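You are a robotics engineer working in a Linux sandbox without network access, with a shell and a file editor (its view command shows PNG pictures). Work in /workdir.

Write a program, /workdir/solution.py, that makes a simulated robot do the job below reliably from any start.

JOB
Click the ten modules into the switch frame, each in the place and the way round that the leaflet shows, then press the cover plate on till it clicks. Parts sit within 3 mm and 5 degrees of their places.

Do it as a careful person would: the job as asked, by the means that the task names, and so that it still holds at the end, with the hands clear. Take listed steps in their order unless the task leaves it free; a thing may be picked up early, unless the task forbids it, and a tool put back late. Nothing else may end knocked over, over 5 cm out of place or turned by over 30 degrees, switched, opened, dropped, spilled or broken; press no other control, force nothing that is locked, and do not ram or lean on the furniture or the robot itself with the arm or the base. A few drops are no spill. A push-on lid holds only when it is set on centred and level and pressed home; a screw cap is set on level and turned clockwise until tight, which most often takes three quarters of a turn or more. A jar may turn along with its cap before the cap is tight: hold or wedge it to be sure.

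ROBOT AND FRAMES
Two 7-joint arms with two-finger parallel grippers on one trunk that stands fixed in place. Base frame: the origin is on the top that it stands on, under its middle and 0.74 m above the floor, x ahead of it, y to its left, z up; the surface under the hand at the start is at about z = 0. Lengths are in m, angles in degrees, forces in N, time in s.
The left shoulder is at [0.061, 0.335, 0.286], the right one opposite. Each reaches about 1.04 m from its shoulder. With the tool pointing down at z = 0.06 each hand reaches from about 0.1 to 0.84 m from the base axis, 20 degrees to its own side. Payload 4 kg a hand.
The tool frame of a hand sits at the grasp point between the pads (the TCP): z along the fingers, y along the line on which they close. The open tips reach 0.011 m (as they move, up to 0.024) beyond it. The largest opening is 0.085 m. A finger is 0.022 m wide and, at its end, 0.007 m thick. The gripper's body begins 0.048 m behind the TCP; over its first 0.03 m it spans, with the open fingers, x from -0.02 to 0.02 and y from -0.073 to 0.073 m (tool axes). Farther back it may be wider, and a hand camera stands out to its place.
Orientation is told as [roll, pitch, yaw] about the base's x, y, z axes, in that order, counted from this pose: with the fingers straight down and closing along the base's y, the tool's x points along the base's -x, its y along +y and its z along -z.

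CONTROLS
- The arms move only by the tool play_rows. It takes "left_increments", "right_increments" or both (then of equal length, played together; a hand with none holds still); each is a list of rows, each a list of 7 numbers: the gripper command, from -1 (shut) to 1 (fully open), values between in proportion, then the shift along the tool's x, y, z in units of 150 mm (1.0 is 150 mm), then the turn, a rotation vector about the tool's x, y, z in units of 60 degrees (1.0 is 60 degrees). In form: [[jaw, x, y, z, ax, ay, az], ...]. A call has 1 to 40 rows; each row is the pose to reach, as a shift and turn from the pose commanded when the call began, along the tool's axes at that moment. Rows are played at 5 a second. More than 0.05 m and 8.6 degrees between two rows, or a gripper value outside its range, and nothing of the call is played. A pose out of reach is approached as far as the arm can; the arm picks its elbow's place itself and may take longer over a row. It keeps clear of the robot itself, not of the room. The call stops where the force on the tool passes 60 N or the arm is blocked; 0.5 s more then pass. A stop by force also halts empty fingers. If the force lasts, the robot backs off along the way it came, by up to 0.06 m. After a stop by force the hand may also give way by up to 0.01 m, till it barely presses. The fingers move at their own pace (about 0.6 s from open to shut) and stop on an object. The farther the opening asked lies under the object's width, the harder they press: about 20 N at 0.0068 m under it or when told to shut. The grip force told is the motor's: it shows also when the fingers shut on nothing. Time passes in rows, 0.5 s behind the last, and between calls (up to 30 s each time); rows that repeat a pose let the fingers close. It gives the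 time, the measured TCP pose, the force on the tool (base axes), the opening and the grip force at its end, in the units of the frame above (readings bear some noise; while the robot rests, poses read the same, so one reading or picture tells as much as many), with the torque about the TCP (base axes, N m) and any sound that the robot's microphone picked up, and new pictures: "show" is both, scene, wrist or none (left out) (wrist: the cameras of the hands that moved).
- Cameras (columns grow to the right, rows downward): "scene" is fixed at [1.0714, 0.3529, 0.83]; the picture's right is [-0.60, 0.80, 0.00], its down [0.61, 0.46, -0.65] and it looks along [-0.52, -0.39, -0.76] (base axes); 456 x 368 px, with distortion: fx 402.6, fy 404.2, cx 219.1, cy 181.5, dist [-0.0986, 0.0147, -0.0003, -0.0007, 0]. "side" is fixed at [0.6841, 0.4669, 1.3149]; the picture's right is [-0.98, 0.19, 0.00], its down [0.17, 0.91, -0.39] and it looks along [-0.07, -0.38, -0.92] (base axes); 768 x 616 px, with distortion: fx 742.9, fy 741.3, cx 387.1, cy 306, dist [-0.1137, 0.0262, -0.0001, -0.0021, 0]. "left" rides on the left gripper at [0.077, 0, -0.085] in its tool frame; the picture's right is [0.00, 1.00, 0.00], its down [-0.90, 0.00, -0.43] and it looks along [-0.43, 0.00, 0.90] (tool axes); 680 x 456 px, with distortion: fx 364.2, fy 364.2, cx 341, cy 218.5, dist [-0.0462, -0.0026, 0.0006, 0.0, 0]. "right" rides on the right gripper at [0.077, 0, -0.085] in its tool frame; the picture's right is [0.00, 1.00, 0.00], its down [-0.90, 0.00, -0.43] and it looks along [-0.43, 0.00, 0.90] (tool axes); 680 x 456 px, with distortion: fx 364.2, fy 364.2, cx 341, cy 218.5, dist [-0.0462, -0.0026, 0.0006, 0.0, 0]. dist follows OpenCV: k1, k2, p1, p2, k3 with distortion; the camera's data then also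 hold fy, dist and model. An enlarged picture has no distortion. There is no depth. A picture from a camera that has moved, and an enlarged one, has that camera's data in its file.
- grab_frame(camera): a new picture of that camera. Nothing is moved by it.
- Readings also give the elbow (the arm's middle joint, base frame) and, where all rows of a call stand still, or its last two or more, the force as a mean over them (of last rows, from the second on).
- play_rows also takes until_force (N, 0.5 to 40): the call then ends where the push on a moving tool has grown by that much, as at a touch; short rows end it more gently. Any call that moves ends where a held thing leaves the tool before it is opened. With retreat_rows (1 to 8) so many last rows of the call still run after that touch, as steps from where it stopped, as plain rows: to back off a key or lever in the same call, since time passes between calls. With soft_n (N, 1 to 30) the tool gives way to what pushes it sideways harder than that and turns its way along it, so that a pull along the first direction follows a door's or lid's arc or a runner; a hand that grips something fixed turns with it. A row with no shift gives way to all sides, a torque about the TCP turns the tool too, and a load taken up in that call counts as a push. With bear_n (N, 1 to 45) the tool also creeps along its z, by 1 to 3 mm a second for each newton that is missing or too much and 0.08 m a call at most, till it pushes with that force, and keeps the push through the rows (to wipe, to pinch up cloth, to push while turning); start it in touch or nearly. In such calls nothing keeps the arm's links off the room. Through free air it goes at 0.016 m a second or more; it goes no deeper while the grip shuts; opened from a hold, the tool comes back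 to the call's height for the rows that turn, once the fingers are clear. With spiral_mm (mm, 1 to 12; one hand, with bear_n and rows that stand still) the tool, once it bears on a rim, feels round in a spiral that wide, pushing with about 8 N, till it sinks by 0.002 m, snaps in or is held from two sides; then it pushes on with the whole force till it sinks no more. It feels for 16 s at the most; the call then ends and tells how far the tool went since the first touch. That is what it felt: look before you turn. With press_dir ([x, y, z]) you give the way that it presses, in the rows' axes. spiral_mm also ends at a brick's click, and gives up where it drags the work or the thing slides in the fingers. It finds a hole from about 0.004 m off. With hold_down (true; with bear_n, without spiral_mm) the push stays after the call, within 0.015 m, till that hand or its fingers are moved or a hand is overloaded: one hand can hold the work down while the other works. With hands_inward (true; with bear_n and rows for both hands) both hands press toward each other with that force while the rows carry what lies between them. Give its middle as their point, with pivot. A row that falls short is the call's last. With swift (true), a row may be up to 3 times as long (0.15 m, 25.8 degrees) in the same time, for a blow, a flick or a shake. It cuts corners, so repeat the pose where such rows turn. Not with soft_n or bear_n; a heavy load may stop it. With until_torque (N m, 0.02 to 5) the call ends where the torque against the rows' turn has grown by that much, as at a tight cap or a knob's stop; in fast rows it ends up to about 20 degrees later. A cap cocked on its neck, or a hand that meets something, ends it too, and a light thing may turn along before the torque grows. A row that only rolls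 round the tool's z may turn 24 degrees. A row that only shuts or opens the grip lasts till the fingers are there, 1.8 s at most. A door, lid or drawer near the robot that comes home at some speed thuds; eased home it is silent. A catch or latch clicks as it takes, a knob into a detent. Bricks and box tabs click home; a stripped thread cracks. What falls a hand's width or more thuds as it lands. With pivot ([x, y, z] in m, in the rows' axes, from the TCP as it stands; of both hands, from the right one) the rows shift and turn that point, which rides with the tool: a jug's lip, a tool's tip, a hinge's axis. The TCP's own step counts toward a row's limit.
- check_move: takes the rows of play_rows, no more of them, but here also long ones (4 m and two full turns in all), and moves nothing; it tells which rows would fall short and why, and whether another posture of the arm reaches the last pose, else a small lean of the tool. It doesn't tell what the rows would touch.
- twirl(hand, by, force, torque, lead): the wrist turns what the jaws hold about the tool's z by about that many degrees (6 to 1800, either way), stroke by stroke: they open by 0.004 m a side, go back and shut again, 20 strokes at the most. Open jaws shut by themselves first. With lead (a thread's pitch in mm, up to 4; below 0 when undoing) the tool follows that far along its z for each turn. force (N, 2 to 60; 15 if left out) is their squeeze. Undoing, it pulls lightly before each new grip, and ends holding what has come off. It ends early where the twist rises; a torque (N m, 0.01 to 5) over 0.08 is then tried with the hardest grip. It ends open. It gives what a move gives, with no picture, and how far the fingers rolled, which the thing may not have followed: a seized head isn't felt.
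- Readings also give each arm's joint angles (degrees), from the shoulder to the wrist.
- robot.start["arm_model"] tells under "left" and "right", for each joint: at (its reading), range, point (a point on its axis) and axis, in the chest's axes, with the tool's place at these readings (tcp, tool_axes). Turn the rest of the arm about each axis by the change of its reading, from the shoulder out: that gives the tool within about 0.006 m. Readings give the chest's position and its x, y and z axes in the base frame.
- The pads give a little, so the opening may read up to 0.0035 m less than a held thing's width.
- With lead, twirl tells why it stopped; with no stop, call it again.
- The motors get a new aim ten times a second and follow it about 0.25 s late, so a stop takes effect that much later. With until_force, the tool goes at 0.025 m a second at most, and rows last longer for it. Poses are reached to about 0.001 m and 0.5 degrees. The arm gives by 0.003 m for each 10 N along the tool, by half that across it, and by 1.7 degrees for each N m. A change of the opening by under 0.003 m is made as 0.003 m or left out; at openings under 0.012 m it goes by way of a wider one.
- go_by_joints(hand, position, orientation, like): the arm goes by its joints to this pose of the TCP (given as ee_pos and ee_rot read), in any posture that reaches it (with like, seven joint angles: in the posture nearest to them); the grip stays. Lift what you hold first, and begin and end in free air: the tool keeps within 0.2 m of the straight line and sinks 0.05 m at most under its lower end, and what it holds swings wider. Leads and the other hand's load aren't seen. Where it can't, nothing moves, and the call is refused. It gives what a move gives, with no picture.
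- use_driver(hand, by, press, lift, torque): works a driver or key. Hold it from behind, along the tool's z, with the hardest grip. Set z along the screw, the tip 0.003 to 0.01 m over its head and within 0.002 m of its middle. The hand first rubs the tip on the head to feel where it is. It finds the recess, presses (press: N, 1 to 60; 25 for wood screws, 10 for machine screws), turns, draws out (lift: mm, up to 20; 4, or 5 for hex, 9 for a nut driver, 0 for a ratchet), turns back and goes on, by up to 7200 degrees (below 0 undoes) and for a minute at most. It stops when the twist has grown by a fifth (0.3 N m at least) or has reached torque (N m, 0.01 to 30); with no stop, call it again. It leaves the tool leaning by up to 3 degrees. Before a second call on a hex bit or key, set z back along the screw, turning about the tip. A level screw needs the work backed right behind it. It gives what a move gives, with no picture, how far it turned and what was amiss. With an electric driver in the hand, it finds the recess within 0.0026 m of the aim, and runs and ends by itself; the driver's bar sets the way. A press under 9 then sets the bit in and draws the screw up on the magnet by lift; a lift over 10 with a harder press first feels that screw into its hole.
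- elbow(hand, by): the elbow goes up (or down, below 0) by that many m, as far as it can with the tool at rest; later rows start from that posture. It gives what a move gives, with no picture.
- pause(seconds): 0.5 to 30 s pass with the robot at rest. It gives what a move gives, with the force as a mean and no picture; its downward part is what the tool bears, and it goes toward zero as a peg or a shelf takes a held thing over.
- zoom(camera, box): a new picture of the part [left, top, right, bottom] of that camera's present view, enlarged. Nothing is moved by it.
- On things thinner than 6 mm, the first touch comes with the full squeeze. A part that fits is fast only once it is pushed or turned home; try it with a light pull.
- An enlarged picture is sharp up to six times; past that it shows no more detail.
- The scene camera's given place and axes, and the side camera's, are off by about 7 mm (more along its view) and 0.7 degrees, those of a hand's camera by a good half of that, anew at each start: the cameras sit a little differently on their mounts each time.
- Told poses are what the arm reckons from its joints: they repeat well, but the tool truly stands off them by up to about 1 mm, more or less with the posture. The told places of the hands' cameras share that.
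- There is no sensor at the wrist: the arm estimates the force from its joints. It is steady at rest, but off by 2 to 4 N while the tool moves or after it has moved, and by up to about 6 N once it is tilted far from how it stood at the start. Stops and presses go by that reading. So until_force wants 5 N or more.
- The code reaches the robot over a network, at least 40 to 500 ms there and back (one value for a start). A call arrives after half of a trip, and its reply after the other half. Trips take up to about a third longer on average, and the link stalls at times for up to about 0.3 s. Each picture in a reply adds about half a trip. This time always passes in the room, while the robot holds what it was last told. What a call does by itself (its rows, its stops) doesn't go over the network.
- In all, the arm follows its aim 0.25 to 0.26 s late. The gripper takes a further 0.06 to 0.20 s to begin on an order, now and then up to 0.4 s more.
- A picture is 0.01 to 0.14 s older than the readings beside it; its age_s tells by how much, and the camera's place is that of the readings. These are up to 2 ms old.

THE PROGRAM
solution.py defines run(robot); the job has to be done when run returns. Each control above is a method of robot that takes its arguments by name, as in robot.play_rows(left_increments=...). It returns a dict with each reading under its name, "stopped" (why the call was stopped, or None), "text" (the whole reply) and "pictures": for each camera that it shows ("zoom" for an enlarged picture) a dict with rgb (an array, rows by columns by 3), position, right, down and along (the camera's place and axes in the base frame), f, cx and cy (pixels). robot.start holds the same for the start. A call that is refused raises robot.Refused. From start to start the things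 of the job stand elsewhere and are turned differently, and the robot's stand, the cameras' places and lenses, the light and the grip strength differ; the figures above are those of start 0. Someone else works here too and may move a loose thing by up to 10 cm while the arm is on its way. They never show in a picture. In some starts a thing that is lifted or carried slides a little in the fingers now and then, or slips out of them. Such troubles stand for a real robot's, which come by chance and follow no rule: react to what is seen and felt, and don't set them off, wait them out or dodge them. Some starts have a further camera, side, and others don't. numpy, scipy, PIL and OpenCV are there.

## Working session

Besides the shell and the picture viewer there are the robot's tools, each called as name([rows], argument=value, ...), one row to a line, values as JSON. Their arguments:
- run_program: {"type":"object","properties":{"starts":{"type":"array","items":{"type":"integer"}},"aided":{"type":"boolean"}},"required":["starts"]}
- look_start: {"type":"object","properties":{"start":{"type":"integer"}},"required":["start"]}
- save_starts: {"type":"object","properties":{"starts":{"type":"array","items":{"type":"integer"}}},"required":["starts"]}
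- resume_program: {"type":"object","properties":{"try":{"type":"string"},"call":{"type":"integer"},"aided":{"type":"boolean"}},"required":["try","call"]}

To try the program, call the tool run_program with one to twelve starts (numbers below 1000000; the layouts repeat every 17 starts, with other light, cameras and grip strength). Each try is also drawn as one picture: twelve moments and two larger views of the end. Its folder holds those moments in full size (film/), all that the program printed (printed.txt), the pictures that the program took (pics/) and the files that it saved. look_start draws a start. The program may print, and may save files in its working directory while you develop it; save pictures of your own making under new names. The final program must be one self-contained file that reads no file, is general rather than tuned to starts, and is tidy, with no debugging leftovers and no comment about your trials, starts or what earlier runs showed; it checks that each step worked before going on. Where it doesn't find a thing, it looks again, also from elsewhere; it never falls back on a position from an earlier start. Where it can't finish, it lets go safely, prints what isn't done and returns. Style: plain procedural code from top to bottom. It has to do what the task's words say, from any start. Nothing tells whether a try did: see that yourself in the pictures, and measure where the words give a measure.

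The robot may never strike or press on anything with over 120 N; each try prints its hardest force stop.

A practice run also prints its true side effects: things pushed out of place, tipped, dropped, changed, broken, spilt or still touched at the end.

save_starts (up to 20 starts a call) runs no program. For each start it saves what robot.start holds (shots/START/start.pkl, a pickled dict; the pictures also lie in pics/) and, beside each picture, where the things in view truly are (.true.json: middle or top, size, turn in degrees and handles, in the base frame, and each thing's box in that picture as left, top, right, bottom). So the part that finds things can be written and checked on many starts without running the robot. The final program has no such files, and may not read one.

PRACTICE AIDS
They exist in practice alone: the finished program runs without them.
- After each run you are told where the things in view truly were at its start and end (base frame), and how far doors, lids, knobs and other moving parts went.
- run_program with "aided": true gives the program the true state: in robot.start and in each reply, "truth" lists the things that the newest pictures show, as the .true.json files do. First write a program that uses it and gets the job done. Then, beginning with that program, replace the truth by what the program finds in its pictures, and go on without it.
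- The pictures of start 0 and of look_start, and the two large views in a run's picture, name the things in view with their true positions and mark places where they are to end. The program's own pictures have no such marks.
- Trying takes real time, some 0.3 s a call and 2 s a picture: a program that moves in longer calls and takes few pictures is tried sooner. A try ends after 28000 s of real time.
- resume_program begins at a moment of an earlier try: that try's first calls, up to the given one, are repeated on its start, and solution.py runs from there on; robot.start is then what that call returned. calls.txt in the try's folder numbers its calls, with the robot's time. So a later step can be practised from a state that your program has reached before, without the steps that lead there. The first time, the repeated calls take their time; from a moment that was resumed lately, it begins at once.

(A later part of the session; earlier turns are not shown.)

```bash
cd /workdir && cat src/62_survey* src/78_search*
```

```text
# ---------------------------------------------------------------- the survey

def cells_in(blocks, margin=0):
    """The map cells under these blocks or within the margin of them."""
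    mask = np.zeros(CELLS.shape[:2], np.uint8)
    for corners in block_corners(grown(blocks, margin)):
        indices = ((corners[:, :2] - CELLS[0, 0]) / CELL).round().astype(np.int32)
        cv2.fillConvexPoly(mask, cv2.convexHull(np.ascontiguousarray(indices[:, ::-1])), 1)
    return mask > 0


def cells_near(point, radius):
    return np.linalg.norm(CELLS - point[:2], axis=2) < radius


def work_area():
    """The cells of the bench that a hand can reach."""
    taken = [block(world.wall, (-2, -0.03, 0), (2, 1, 0)),
             block(world.leaflet, (-LEAFLET_WIDTH / 2, 0, 0), (LEAFLET_WIDTH / 2, LEAFLET_DEPTH, 0))]
    taken += [beam(a, b, radius) for a, b, radius in stand() if a[2] == 0]
    in_reach = np.any([cells_near(arm.shoulder, 0.98) for arm in world.arms.values()], 0) & (CELLS[..., 0] > 0)
    return (cv2.erode(np.uint8(world.bench), np.ones((15, 15))) > 0) & in_reach & ~cells_in(taken, 0.008)


def survey(focus):
    """Takes wide views from above, first round the focus, until all the work area has been seen.

    After each one it yields the views so far and the cells that they have seen steeply.
    """
    unseen, views = work_area(), []
    seen = np.zeros_like(unseen)
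    nearness = np.exp(-np.linalg.norm(CELLS - focus[:2], axis=2) / 0.25)
    while unseen.sum() > 100:
        crowd = cv2.GaussianBlur(np.float32(unseen), (0, 0), 0.08 / CELL) * unseen * nearness
        aim = cells_at(0).reshape(-1, 3)[crowd.argmax()]
        unseen &= ~cells_near(aim, 0.08)
        try:
            view = wide_view(bring_camera(aim, 0.45))
        except Setback:
            continue
        camera = eye(view)[:3, 3]
        open_pixels = view.open & ~silhouette(view, block_corners(furniture()))
        seen |= cells_near(camera, camera[2]) & (sample(open_pixels, project(view, cells_at(0))) > 0.99)
        unseen = opened(unseen & ~seen & ~cells_in(furniture()), 4)
        views.append(view)
        yield views, seen


def find_flat_part(view, shape, guess, radius):
    """The pose of the frame or cover near a rough guess, or None."""
    T = guess
    for heights, yaws, within, cell in (([0], range(-90, 90, 2), radius, 2), (range(-9, 10, 2), (-1, 0, 1), 0.008, 1)):
        guesses = [(shape, T @ flat_pose(0, 0, height * MM, yaw)) for height, yaw in grid(heights, yaws)]
        _, T = search([view], guesses, shift_grid(within, cell * MM), cell * MM)[0]
    T, match = fit([view], shape, T, leeway((3, 3, 3), (1, 1, 2)), reaches=(2, 1.5, 1, 0.7, 0.4))
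    return T if support(match) > 0.7 and match.visible.sum() > 60 else None


def levelled(T, height):
    return flat_pose(T[0, 3], T[1, 3], height, heading(T[:, 0]))


def calibrate(hand):
    """Looks at the frame from several sides, and finds how the camera sits on the hand and where the frame is."""
    views, seen, guess = [], [], world.frame
    inward = heading(guess[:3, 3] - world.arms[hand].shoulder)
    for distance, lean, side in ((0.36, 13, 0), (0.24, 25, 90), (0.22, 45, 0), (0.24, 25, -90), (0.24, 13, 180)):
        wanted = turn(Z, inward + side) @ turn(Y, -lean) @ -Z
        try:
            bring_camera(guess[:3, 3], distance, [hand], (lean, lean - 13, lean + 13), inward + side + np.arange(-40, 41, 10),
                         wish=lambda along: 3 * np.linalg.norm(along - wanted))
        except Setback:
            continue
        view = close_view(hand, guess[:3, 3], 0.12)
        T = find_flat_part(view, FRAME, guess, 0.04)
        if T is not None:
            views.append(view)
            seen.append(T)
            guess = levelled(T, FRAME_HEIGHT)
    if len(views) < 3:
        raise Setback("the frame was not seen well enough")
    frame_freedom, mount_freedom = leeway((20, 20, 0.1), (0, 0, 5)), leeway((4, 4, 4), (0.7, 0.7, 0.7))

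    def residuals(x):
        frame, error = nudged(guess, frame_freedom @ x[:6]), nudged(pose(), mount_freedom @ x[6:])
        return np.concatenate([misfit(view, FRAME, frame, match, view.told @ error) / (2 * MM) for view, match in sights] + [x])

    for _ in range(2):
        sights = [(view, match_edges(view, FRAME, T, 0.5 * MM)) for view, T in zip(views, seen)]
        x = least_squares(residuals, np.zeros(12)).x
        world.mount_errors[hand] = nudged(pose(), mount_freedom @ x[6:])
        world.frame = nudged(guess, frame_freedom @ x[:6])
        seen = [fit([view], FRAME, world.frame, leeway((1, 1, 1), (0.2, 0.2, 0.3)), reaches=(1.5, 1, 0.6))[0] for view in views]
    return views


def with_label_in_front(frame, views):
    """The frame's pose turned so that its label, a pale strip on the board, lies toward -y."""
    pale = []
    for side in (-1, 1):
        points = apply(frame, grid(np.arange(-45, 46, 3), side * np.arange(74, 81, 2), [(BOARD_HEIGHT - FRAME_HEIGHT) / MM]) * MM)
        flags = []
        for view in views:
            pixels = [project(view, points)]
            visible = (sample(view.open, pixels)[0] > 0.99) & ~hidden(points, eye(view)[:3, 3], FRAME, frame)
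            flags += list(sample(wood_pixels(view), pixels)[0][visible] < 0.5)
        pale.append(np.mean(flags) if flags else 0)
    if abs(pale[0] - pale[1]) < 0.2:
        raise Setback("the frame's label was not found")
    return frame if pale[0] > pale[1] else frame @ HALF_TURN


def find_frame():
    """Finds the frame, and on it how the hands' cameras sit."""
    for views, _ in survey(apply(world.leaflet, -0.25 * Y)):
        guess = rough_frame(views)
        if guess is not None:
            try:
                world.frame = guess
                hand = working_hand()
                close_views = calibrate(hand) + calibrate(other_hand(hand))
                world.frame = with_label_in_front(world.frame, close_views)
                return
            except Setback:
                world.frame = None
    raise Setback("the frame was not found")


def blobs(views, seen):
    """What stands on the seen cells of the bench beside the known things, as blocks."""
    _, solid = bench_map(views, 0.012, grown(big_things() + all_part_blocks(), 3 * MM))
    solid = opened(solid & seen & work_area() & ~cells_in(furniture()), 3)
    count, labels = cv2.connectedComponents(np.uint8(solid))
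    found = []
    for label in range(1, count):
        middle, size, yaw = cv2.minAreaRect(np.float32(CELLS[labels == label]))
        if np.sum(labels == label) >= 20:
            half = np.array(size) / 2 + CELL
            found.append(block(flat_pose(*middle, 0, yaw), (*-half, 0), (*half, 0.04)))
    return found


def judge(view, shape, T, match):
    """How well a part at T explains the picture: edges all round it and no wood inside; then, wood outside."""
    mask = silhouette(view, [apply(T, corners) for corners in shape.solids])
    sides = [sample(mask, [match.pixels + side * 0.8 * MM * match.scale * match.normals])[0] > 0.5 for side in (-1, 1)]
    rim = match.visible & (sides[0] != sides[1])
    round_it = np.mean(np.minimum(match.weights[rim] / 0.6, 1)) if rim.sum() > 12 else 0
    depth = cv2.distanceTransform(mask, cv2.DIST_L2, 3) - cv2.distanceTransform(1 - mask, cv2.DIST_L2, 3)
    depth, wood = depth / match.scale / MM, wood_pixels(view)
    brightness = view.rgb[..., 1] / world.wood_colours[view.camera][1]
    inside = share(wood & (brightness > 0.42) & (brightness < 1.5), (depth > 1) & (view.open > 0))
    outside = share(wood, (depth < -1) & (depth > -4) & (view.open > 0))
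    return round_it - min(2 * inside, 0.3), 0.5 * outside + 0.3 * support(match)


def find_module(view, point, radius=0.025):
    """The module that lies within the radius of this point of the bench, or None."""
    guesses = [(shape, flat_pose(*point[:2], 0, yaw) @ rest_pose(shape, way)) for shape, way in product(MODULE, WAYS)
               for yaw in range(0, 180 if way in ("upright", "face") else 360, 8)]
    covers = big_things()
    tried, choices = [], []
    for shape, T in search([view], guesses, shift_grid(radius, MM), 1.2 * MM, lambda view: 1 - silhouette(view, block_corners(covers))):
        if len(tried) < 16 and not any(shape is other_shape and apart(T, other)[1] < 20 for other_shape, other in tried):
            tried.append((shape, T))
            T, match = fit([view], shape, T, leeway((3, 3, 0.5), (0.2, 0.2, 5)), screens=stacked(covers))
            module = make_part(shape, T)
            usual = module.way == "upright" or (module.way == "side" and not module.double)
            choices.append((sum(judge(view, shape, T, match)) + 0.1 * usual, module))
    score, module = max(choices, key=first)
    return module if score > 1.4 and not cells_in(leaflet_blocks())[cells_near(middle_of(module), CELL)].any() else None


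def face_choices(view, module):
    """How badly each kind of face fits the module each way round, the best first: error, kind and pose."""
    light = WOOD / world.wood_colours[view.camera]
    choices = []
    for kind, patches in FACES.items():
        if (kind in DOUBLE_KINDS) != module.double:
            continue
        points = (np.array([patch[:3] for patch in patches]) + grid(*[(-1, -0.5, 0, 0.5, 1)] * 2, [0])[:, None]) * MM
        for yaw in range(0, 180 if kind == "blank" else 360, 90 if module.double else 180):
            T = module.pose @ pose(axes=turn(Z, yaw))
            pixels = project(view, apply(T, points))
            errors = np.log((sample(view.rgb, pixels) * light + 15) / (np.array([patch[3] for patch in patches]) + 15))
            errors -= 0.6 * errors.mean(1, keepdims=True)
            choices.append((np.sqrt(np.mean(errors ** 2, axis=(1, 2))).min(), kind, T))
    return sorted(choices, key=first)


def read_face(view, module):
    """The kind of an upright module and its pose with y toward the top of its face, or None if that is unclear."""
    best, second = face_choices(view, module)[:2]
    return best[1:] if best[0] < 0.22 and best[0] < 0.7 * second[0] else None


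def sees(hand, point, spare=None, lean=37):
    """Whether the hand's camera, where it is now, has a steep and open view of the point. Spare is the part there."""
    camera = world.cameras[hand]
    T = tool(hand) @ camera.mount
    local, ray = apply(np.linalg.inv(T), point), T[:3, 3] - point
    pixel = local[:2] / local[2] * camera.f + camera.centre
    line = np.linspace([*point + 0.05 * ray / np.linalg.norm(ray), 0.025], [*point + 0.9 * ray, 0.01], 12)
    return (local[2] > 0 and ray[2] > np.cos(np.radians(lean)) * np.linalg.norm(ray) and np.all(pixel > 60)
            and pixel[0] < camera.size[0] - 60 and pixel[1] < camera.centre[1] + 30 and clearance(line, obstacles(hand, spare)) > 0)


def is_new(part):
    return part.shape is COVER or all(np.linalg.norm(middle_of(part) - middle_of(other)) > 0.018 for other in world.modules)


def find_modules(views, seen, examined):
    """Looks closely at each unknown thing in these views that is not yet among the examined places.

    What is no module counts as clutter.
    """
    elsewhere = [thing for thing in world.clutter if seen[cells_in([thing])].mean() < 0.5]
    while True:
        things = blobs(views, seen)
        world.clutter = elsewhere + things
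        points = [T[:3, 3] * [1, 1, 0.6] for T, half in things if half.max() < 0.07]
        points = [point for point in points if all(np.linalg.norm(point - other) > 0.01 for other in examined)]
        if not points or len(world.modules) >= len(SLOTS):
            return
        hand = working_hand()
        point = max(points, key=lambda point: sees(hand, point))
        examined.append(point)
        if not sees(hand, point):
            hand = bring_camera(point, 0.4)
        module = find_module(close_view(hand, point, 0.055), point)
        if module and is_new(module):
            world.modules.append(module)


# ---------------------------------------------------------------- looking for parts, wherever they have got to

def views_round(point, radius):
    """Enlarged pictures of this place from three sides."""
    views, sides = [], []
    for _ in range(3):
        hand = bring_camera(point, 0.2 + radius, leans=(13, 25, 38), wish=lambda along: (
            10 * abs(along[2] + 0.9) + sum(15 * max(0.7 - np.linalg.norm(along - side), 0) for side in sides)))
        views.append(close_view(hand, point, radius))
        sides.append(eye(views[-1])[:3, 2])
    return views


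def edge_score(views, shape, T, screens):
    """The share of the shape's visible edges that these pictures show."""
    matches = [match_edges(view, shape, T, 0.7 * MM, screens) for view in views]
    return sum(np.minimum(match.weights / 0.6, 1).sum() for match in matches) / max(sum(match.visible.sum() for match in matches), 80)


def find_cover(views):
    """Looks closely at the cover if these views show it. It may lie askew on something."""
    guess = rough_cover(views)
    if guess is None:
        return
    hand = bring_camera(guess[:3, 3], 0.33, leans=(13, 25, 38, 50))
    T = find_flat_part(close_view(hand, guess[:3, 3], 0.14), COVER, guess, 0.04)
    if T is None:
        views = views_round(guess[:3, 3], 0.16)
        guesses = [(COVER, levelled(guess, height * MM) @ pose(axes=turn(Z, yaw) @ turn(X, roll) @ turn(Y, pitch)))
                   for height, yaw, roll, pitch in grid(range(8, 81, 12), range(-9, 10, 3), range(-24, 25, 8), range(-24, 25, 8))]
        poses = [fit(views, COVER, T, leeway((5, 5, 10), (6, 6, 4)), reaches=(7, 5, 4, 3, 2, 1.2, 0.7))[0]
                 for _, T in search(views, guesses, shift_grid(0.05, 3 * MM), 3 * MM)[:20]]
        score, T = max(((edge_score(views, COVER, T, screens_for()), T) for T in poses), key=first)
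        if score < 0.7:
            return
    world.cover = make_part(COVER, T if apart(T, world.frame)[1] < 90 else T @ HALF_TURN)
    world.battens = world.battens or [block(levelled(T, 0), (-0.075, -0.085, 0), (0.075, 0.085, BATTEN_HEIGHT - 2 * MM))]
    note_seat(world.cover, ["front"])


def note_seat(part, slots):
    """Notes it if the part has fallen right into one of these slots."""
    flips = (pose(), HALF_TURN) if part.kind in ("blank", "cover") else [pose()]
    for slot, flip in product(slots, flips):
        distance, angle = apart(part.pose @ flip, seat(world.frame, slot))
        if distance < 5.5 * MM and angle < 3:
            part.slot, part.pose = slot, seat(world.frame, slot)


def edge_worth(view):
    """How much an edge at each pixel tells of an unknown thing: less where a known thing has one."""
    worth = np.ones(view.open.shape, np.float32)
    frame = frame_shape([module.slot for module in world.modules])
    for shape, T, part in [(frame, world.frame, None)] + [(part.shape, part.pose, part) for part in parts()]:
        match = match_edges(view, shape, T, MM, screens_for(part))
        ends = project(view, apply(T, shape.points[:, None] + np.array([[-3], [3]]) * MM * shape.tangents[:, None]))
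        cv2.polylines(worth, list(ends[match.visible].round().astype(np.int32)), False, 0.4, int(2.4 * MM * match.scale) + 1)
    return worth


def room_round(shape, T):
    """How far a module at T is from all that is known, or (below zero) how deep it is in it."""
    bars = [block(world.frame, ring(-12, *bar)[2], ring(0, *bar)[0]) for bar in FRAME_BARS]
    blocks = room_blocks()[:1] + leaflet_blocks() + bars + [board_block()] + [each for part in parts() for each in solid_blocks(part)]
    points = apply(T, np.vstack([shape.corners, shape.points, shape.middle]))
    return clearance(np.c_[points, np.zeros(len(points))], stacked(blocks))


def slot_guesses(point):
    """Poses of a module that has fallen straight or cocked into an open slot near the point."""
    seats = [seat(world.frame, slot) for slot in open_slots()]
    ways = [pose(2 * MM * Z)] + [pose(0.035 * Z, turn(axis, 25)) @ pose(-0.023 * Z) for axis in (X, -X, Y, -Y)]
    return [T @ way for T, way in product(seats, ways) if np.linalg.norm((T[:3, 3] - point)[:2]) < 0.04]


def stray_near(views, shape, point):
    """The module of this shape that the views show lying anyhow near the point, or None."""
    attitudes = [turn(Z, yaw) @ turn(X, tilt) @ turn(Z, spin) for tilt, yaw in grid(range(0, 181, 15), range(0, 360, 15))
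                 for spin in np.linspace(0, 180, 1 + int(11.5 * np.sin(np.radians(tilt))), endpoint=False)]
    guesses = search(views, [(shape, pose(point - axes @ shape.middle, axes)) for axes in attitudes],
                     shift_grid(0.026, 2 * MM, np.arange(-0.044, 0.04, 0.003)), 1.8 * MM, edge_worth)
    poses, screens, best = [T for _, T in guesses[:40]] + slot_guesses(point), screens_for(), []
    for _ in range(4):
        poses = [fit(views, shape, T, leeway((3, 3, 3), (8, 8, 8)), (3, 2, 1.4, 1, 0.6), screens)[0] for T in poses]
        best += [(edge_score(views, shape, T, screens), T) for T in poses if -3 * MM < room_round(shape, T) < 0.02]
        best = sorted((each for each in best if each[0] > 0.6), key=first)[-3:]
        poses = [nudged(T @ pose(shape.middle), world.random.normal(0, [2 * MM] * 3 + [0.2] * 3)) @ pose(-shape.middle)
                 for _, T in best * 5]
    return make_part(shape, best[-1][1]) if best and best[-1][0] > 0.76 else None


def missing_shapes():
    counts = [sum(module.shape is shape for module in world.modules) for shape in MODULE]
    return [shape for shape, count, wanted in zip(MODULE, counts, (8, 2)) if count < wanted]


def find_strays(focus):
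    """Looks for the missing modules on and beside all that stands on the bench, first near the focus."""
    foot = block(world.leaflet, (-LEAFLET_WIDTH / 2, -0.01, 0), (LEAFLET_WIDTH / 2, -0.01, 0))
    things = [board_block(), foot] + world.battens + world.clutter + (solid_blocks(world.cover) if world.cover else [])
    lattice = np.s_[world.random.integers(12)::12, world.random.integers(12)::12]
    points = sorted(cells_at(0.055)[lattice][(cells_in(things, 0.035) & work_area())[lattice]],
                    key=lambda point: np.linalg.norm(point - focus))
    while points and missing_shapes():
        near = [point for point in points if np.linalg.norm(point - points[0]) < 0.07]
        points = [point for point in points if np.linalg.norm(point - near[0]) >= 0.07]
        try:
            views = views_round(near[0], 0.11)
        except Setback:
            continue
        for point in near:
            for module in [stray_near(views, shape, point) for shape in missing_shapes()]:
                if module and is_new(module):
                    world.modules.append(module)
                    if module.way == "upright":
                        module.kind, module.pose = read_face(views[0], module) or (None, module.pose)
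                        note_seat(module, [slot for slot in open_slots() if kind_for(slot) == module.kind])


def find_parts(focus):
    """Surveys the bench, first round the focus, until the cover and all ten modules are known."""
    examined = []
    for views, seen in survey(focus):
        correct_leaflet(views)
        bare = bench_map(views, 0.012)[0]
        world.bare = np.where(seen, bare, world.bare)
        world.modules = [module for module in world.modules
                         if not (lies_flat(module) and (seen & bare)[cells_near(middle_of(module), 2 * CELL)].all())]
        try:
            if world.cover is None:
                find_cover(views)
            find_modules(views, seen, examined)
        except Setback:
            continue
        if world.cover and not missing_shapes():
            return
    find_strays(focus)
```

```bash
cd /workdir && cat src/70_handle*
```

```text
# ---------------------------------------------------------------- picking parts up and setting them down

STAND_OFF = 0.06  # from here the hand looks at what it is about to take, and here it arrives with what it brings
PAD_HALF_WIDTH = 11 * MM


def holds(part):
    """The ways to hold a part as it lies, the best first: the closing axis, and a box as its middle and half sizes."""
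    if part.shape is COVER:
        return [(Y, np.array([x, 0, -4]) * MM, np.array([11, 13.1, 4]) * MM) for x in (0, -27, 27)]
    wider = WIDER * part.double
    flange, body = ((0, 0, 26.5), (11 + wider, 22.3, 4.5)), ((0, 0, 11), (9.3 + wider, 19, 11))
    whole = (0, 0, 16.5), (9.3 + wider, 19, 16.5 + 2.5 * part.double)
    ways = {"upright": ((Y, flange), (X, flange)), "side": ((Y, flange), (Z, whole)),
            "end": ((X, flange), (Z, whole)), "face": ((Y, body), (X, body))}
    central = [(axis, *np.multiply(box, MM)) for axis, box in ways[part.way]]
    shifts = [(7 + wider) * MM * X if axis is Y else 14 * MM * Y for axis, _, _ in central]
    return central + [(axis, middle + side * shift, half - shift) for (axis, middle, half), shift in zip(central, shifts)
                      for side in (-1, 1)]


def grips(part, hold, tilts, floor=3.5 * MM):
    """Grips for one hold, tilted about its closing axis, with the fingertips as deep as the floor's height allows.

    A grip has the tool's pose in the part's frame, the width held, its tilt, and the distances by which it may stop short.
    """
    axis, point, half = hold
    closing, middle, width = part.pose[:3, :3] @ axis, apply(part.pose, point), 2 * half @ axis
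    level = np.cross(closing, -Z) / np.linalg.norm(closing[:2])
    pad = grid(np.arange(-10.5, 11), [0], np.arange(-24.5, 0)) * MM + tip_depth(width) * Z  # a point for each square mm
    for tilt, flip in grid(tilts, (0, 180)):
        axes = np.c_[level, closing, np.cross(level, closing)] @ turn(Z, flip) @ turn(Y, tilt)
        corner = middle[2] - PAD_HALF_WIDTH * abs(axes[2, 0])
        depth = min((floor - corner) / axes[2, 2], 6 * MM)
        T = np.linalg.inv(part.pose) @ pose(middle + axes[:, 2] * (depth - tip_depth(width)), axes)
        shortfalls = [less for less in np.arange(0, 0.02, 2 * MM)
                      if np.all(np.abs(apply(backed_off(T, less), pad) - point) < half, 1).sum() > (80 if less else 40)]
        yield SimpleNamespace(pose=T, width=width, tilt=tilt, shortfalls=shortfalls)


def backed_off(T, distance=STAND_OFF):
    return T @ pose((0, 0, -distance))


def reach_cost(hand, T, before, blocks, near, least_bend=0):
    """The posture for the pose before T, and the cost of going there from near and on to T."""
    posture, cost = best_posture(hand, T, blocks, near)
    if cost == np.inf or posture[3] < least_bend:
        return None, np.inf
    outset, more = best_posture(hand, before, blocks, posture)
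    if more == np.inf or np.abs(outset - posture).max() > 35:
        return None, np.inf
    return outset, cost + more / 2


def body_balls(gap):
    """The hand without its fingers."""
    balls = hand_balls(gap)
    return balls[balls[:, 3] > 0.01]


def finger_room(T, width, blocks):
    """The opening to use round a thing of this width at T, and a cost that grows as the room for the hand shrinks."""
    poses = np.array([backed_off(T, distance) for distance in (0, 0.012, 0.03, STAND_OFF)] + [shifted(T, 0.03 * Z)])
    if clearance(placed(T, hand_balls(width)), blocks) > 0.8 * MM:
        for spare, margin, cost in ((0.015, 2 * MM, 0), (0.008, 2 * MM, 2), (0.005, 0.8 * MM, 5)):
            balls = hand_balls(width + spare)
            balls[balls[:, 3] > 0.01, 3] += 0.006
            if clearance(placed(poses, balls), blocks).min() > margin:
                return width + spare, cost
    return None, np.inf


def pick_choices(part, all_grips):
    """The hands and grips that can take the part, the easiest first."""
    choices = []
    for hand in HANDS:
        blocks = obstacles(hand, part)
        for grip in all_grips:
            for less in grip.shortfalls:
                T = backed_off(part.pose @ grip.pose, less)
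                gap, cost = finger_room(T, grip.width, blocks)
                if gap and clearance(placed(T, body_balls(gap)), stacked(part_blocks(part)[:1])) > 0.004:
                    posture, more = reach_cost(hand, T, backed_off(T), blocks, joints(hand))
                    cost += more + less / (2 * MM) + (hand in world.parked) + world.random.uniform(0, 2 * failures(part))
                    choices.append(SimpleNamespace(cost=cost, hand=hand, pose=backed_off(grip.pose, less), width=grip.width,
                                                   tilt=grip.tilt, gap=gap, posture=posture, blocks=blocks))
                    break
    return sorted((choice for choice in choices if choice.cost < np.inf), key=lambda choice: choice.cost)


def free_spots(hand, part, count=10):
    """Bare places on the bench, near the frame and in easy reach of the hand, each with a cost."""
    things = furniture() + world.clutter + all_part_blocks(spare=part)
    bare = (world.bare | cells_in(part_blocks(part), 0.015)) & work_area() & ~cells_in(things)
    room = cv2.distanceTransform(np.uint8(bare), cv2.DIST_L2, 5) * CELL - part.shape.radius
    reach = np.linalg.norm(CELLS - world.arms[hand].shoulder[:2], axis=2)
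    costs = (4 * np.linalg.norm(CELLS - world.frame[:2, 3], axis=2) + 15 * np.maximum(np.abs(reach - 0.48) - 0.08, 0)
             + 40 * np.maximum(0.05 - room, 0) + np.where(room < 0.015, np.inf, 0))
    spots = []
    while len(spots) < count and costs.min() < np.inf:
        spot = CELLS.reshape(-1, 2)[costs.argmin()]
        spots.append((spot, costs.min() + 2 * troubles_at(spot)))
        costs[cells_near(spot, 0.06)] = np.inf
    return spots


def onward_cost(pick, part, T):
    """How hard it would be to go on with the part if it lay at T: to stand it up, or to lift it upright."""
    lying = make_part(part.shape, T)
    on_side = lying.way == "side"
    all_grips = [grip for grip in grips(lying, holds(lying)[0], (-40, 40) if on_side else [0]) if grip.pose[2, 2] < 0 or not on_side]
    return min(best_posture(pick.hand, T @ grip.pose, pick.blocks, world.parking[pick.hand])[1]
               + finger_room(T @ grip.pose, grip.width, pick.blocks)[1] for grip in all_grips)


def rest_poses(part, way):
    """The poses in which the part lies this way, but for turns about the vertical."""
    return [rest_pose(part.shape, way) @ flip for flip in (pose(), HALF_TURN)[:1 + (way in ("side", "end"))]]


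def set_down_choice(part, pick, way):
    """The cheapest place and turn for setting the part down this way up: cost, its pose there and the posture."""
    choices = []
    for rest in rest_poses(part, way):
        tilt = np.degrees(np.arccos(-(rest @ pick.pose)[2, 2].clip(-1, 1)))
        for (spot, cost), yaw in product(free_spots(pick.hand, part) if tilt < 62 else [], range(0, 360, 30)):
            target = flat_pose(*spot, 0, yaw) @ rest
            T = target @ pick.pose
            cost += finger_room(T, pick.width, pick.blocks)[1] + (tilt / 35) ** 2
            if cost < min(choices, key=first, default=[np.inf])[0]:
                posture, more = reach_cost(pick.hand, T, shifted(T, STAND_OFF * Z), pick.blocks, pick.posture)
                if more < np.inf:
                    choices.append((cost + more + min(onward_cost(pick, part, target), 20), target, posture))
    return min(choices, key=first, default=(np.inf, None, None))


def plan_move(module):
    """How to bring the module to a better place, upright if it can be: the pick, the pose there and the posture."""
    for way, hold in [*product(WAYS, holds(module)[:2]), *product(WAYS, holds(module)[2:])]:
        all_grips = [grip for grip in grips(module, hold, range(-50, 51, 10))
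                     if min((rest @ grip.pose)[2, 2] for rest in rest_poses(module, way)) < -0.47]
        picks = sorted(pick_choices(module, all_grips), key=lambda pick: pick.cost + (pick.tilt / 35) ** 2 * (way == module.way))
        choices = []
        for pick in picks[:8]:
            cost, target, posture = set_down_choice(module, pick, way)
            if cost < np.inf:
                choices.append((pick.cost + (pick.tilt / 35) ** 2 + cost, pick, target, posture))
            if len(choices) == 3:
                break
        if choices:
            return min(choices, key=first)[1:]
    raise Setback("no hand can move the module")


def look_again(hand, part):
    """Corrects the part's pose from a close view, and reads a module's face. A part that is not there is forgotten."""
    shape = part.shape
    view = close_view(hand, middle_of(part), shape.radius + 0.02)
    freedom = leeway((3, 3, 1), (0.3, 0.3, 4)) if lies_flat(part) else leeway((3, 3, 2), (2, 2, 4))
    turns = [nudged(part.pose, np.radians([0, 0, 0, 0, 0, yaw])) for yaw in np.linspace(-0.36, 0.36, 7) / shape.radius]
    starts = [part.pose, search([view], [(shape, T) for T in turns], shift_grid(0.012, 0.8 * MM), 0.8 * MM)[0][1]]
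    fits = [fit([view], shape, T, freedom, screens=screens_for(part)) for T in starts]
    likeness, T = max(((judge(view, shape, T, match)[0], T) for T, match in fits), key=first)
    if likeness < 0.62:
        forget(part)
        raise Setback("a part is not where it was")
    part.pose = T
    if shape is not COVER and part.way == "upright":
        part.kind, part.pose = read_face(view, part) or (part.kind, T)


def identify(module):
    """Reads the face of an upright module."""
    hand = working_hand()
    if failures(module) or not sees(hand, middle_of(module), module):
        hand = bring_camera(middle_of(module), 0.22)
    look_again(hand, module)
    if module.kind is None:
        if failures(module) > 1:
            forget(module)
        raise Setback("a module's face could not be read")


def forget(part):
    world.modules = [other for other in world.modules if other is not part]
    world.cover = None if part is world.cover else world.cover
    world.lost_at = middle_of(part)


def follow_load():
    """Checks that the fingers still hold their part, and moves its pose along with them."""
    load = world.load
    load.part.pose = tool(load.hand) @ load.held
    if abs(opening(load.hand) - load.width) > 5 * MM:
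        forget(load.part)
        world.load = None
        raise Setback("the part is not between the fingers")


def pick_up(part, pick):
    """Takes the part and lifts it. It becomes the load, with held as its pose in the tool frame."""
    hand, kind = pick.hand, part.kind
    take_turn(hand)
    slide(hand, gap=pick.gap, rest=0)
    travel(hand, backed_off(part.pose @ pick.pose), pick.posture)
    look_again(hand, part)
    T = part.pose @ pick.pose
    if part.kind != kind or apart(T, tool(hand))[1] > 25 or clearance(placed(T, hand_balls(pick.gap)), pick.blocks) < 0:
        raise Setback("the part cannot be taken as planned")
    slide(hand, backed_off(T, 0.035), rest=1)
    if lower(hand, T) > 1.5 * MM and lower(hand, T) > 1.5 * MM:
        forget(part)
        raise Setback("the fingers met something")
    slide(hand, gap=0, rest=0)
    world.load = SimpleNamespace(hand=hand, part=part, width=pick.width, held=np.linalg.inv(tool(hand)) @ part.pose)
    follow_load()
    slide(hand, shifted(tool(hand), STAND_OFF * Z), step=0.012, rest=0)
    follow_load()


def carry(target, posture):
    """Brings the load to the stand-off over its target pose."""
    load = world.load
    points = apply(load.held, np.vstack([load.part.shape.corners, load.part.shape.points[::8]]))
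    T = shifted(target, STAND_OFF * Z) @ np.linalg.inv(load.held)
    travel(load.hand, T, posture, np.c_[points, np.zeros(len(points))], load.part)
    follow_load()


def measure_load():
    """Finds how the part sits in the fingers, where it can slide and turn. Returns whether that is clear."""
    follow_load()
    load = world.load
    shape, T = load.part.shape, tool(load.hand)
    view = close_view(load.hand, middle_of(load.part), shape.radius + 0.015)
    freedom = leeway((2, 1, 2), (0.7, 4, 0.7), T[:3, :3])
    results = []
    for slips in ([(0, 0, 0)], grid(range(-8, 9, 4), (0, 4, 8), range(-30, 31, 6))):
        for x, z, angle in slips:
            about_pads = pose((x * MM, 0, 0.018 + z * MM), turn(Y, angle)) @ pose((0, 0, -0.018))
            found, match = fit([view], shape, T @ about_pads @ load.held, freedom, reaches=(2, 1.4, 1, 0.6, 0.4))
            results.append((judge(view, shape, found, match)[0] + support(match), found))
        score, found = max(results, key=first)
        if score > 1.7:
            break
    if score > 1.2:
        load.part.pose, load.held = found, np.linalg.inv(T) @ found
    return score > 1.2


def let_go(hand, spare):
    """Opens the fingers by this much."""
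    world.load = None
    slide(hand, gap=min(opening(hand) + spare, FULL_OPENING), rest=0)


def set_down(target, posture):
    """Carries the load to its target pose on the bench and leaves it there."""
    load = world.load
    carry(target, posture)
    measure_load()
    T = target @ np.linalg.inv(load.held)
    slide(load.hand, shifted(T, 0.045 * Z), rest=1)
    height = lower(load.hand, shifted(T, -MM * Z), force=8)
    follow_load()
    if height > 8 * MM:
        world.bare &= ~cells_near(target[:3, 3], 0.04)
        raise Setback("the place for the part is taken")
    load.part.pose = shifted(target, (tool(load.hand) - T)[:3, 3] * [1, 1, 0])
    load.part.way = way_of(target)
    let_go(load.hand, 0.015)
    slide(load.hand, backed_off(tool(load.hand)), step=0.012, rest=1)


def move_module(module):
    """Sets the module down at a free place, upright if that can be done in one go."""
    pick, target, posture = plan_move(module)
    pick_up(module, pick)
    set_down(target, posture)


def put_back():
    """Sets the load down at a free place, upright if it can be."""
    load = world.load
    rise(load.hand, max(0.1 - middle_of(load.part)[2], 0))
    measure_load()
    pick = SimpleNamespace(hand=load.hand, pose=np.linalg.inv(load.held), width=load.width, posture=joints(load.hand),
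                           blocks=obstacles(load.hand, load.part))
    for way in WAYS:
        cost, target, posture = set_down_choice(load.part, pick, way)
        if cost < np.inf:
            return set_down(target, posture)
    raise Setback("there is no place for the part")
```

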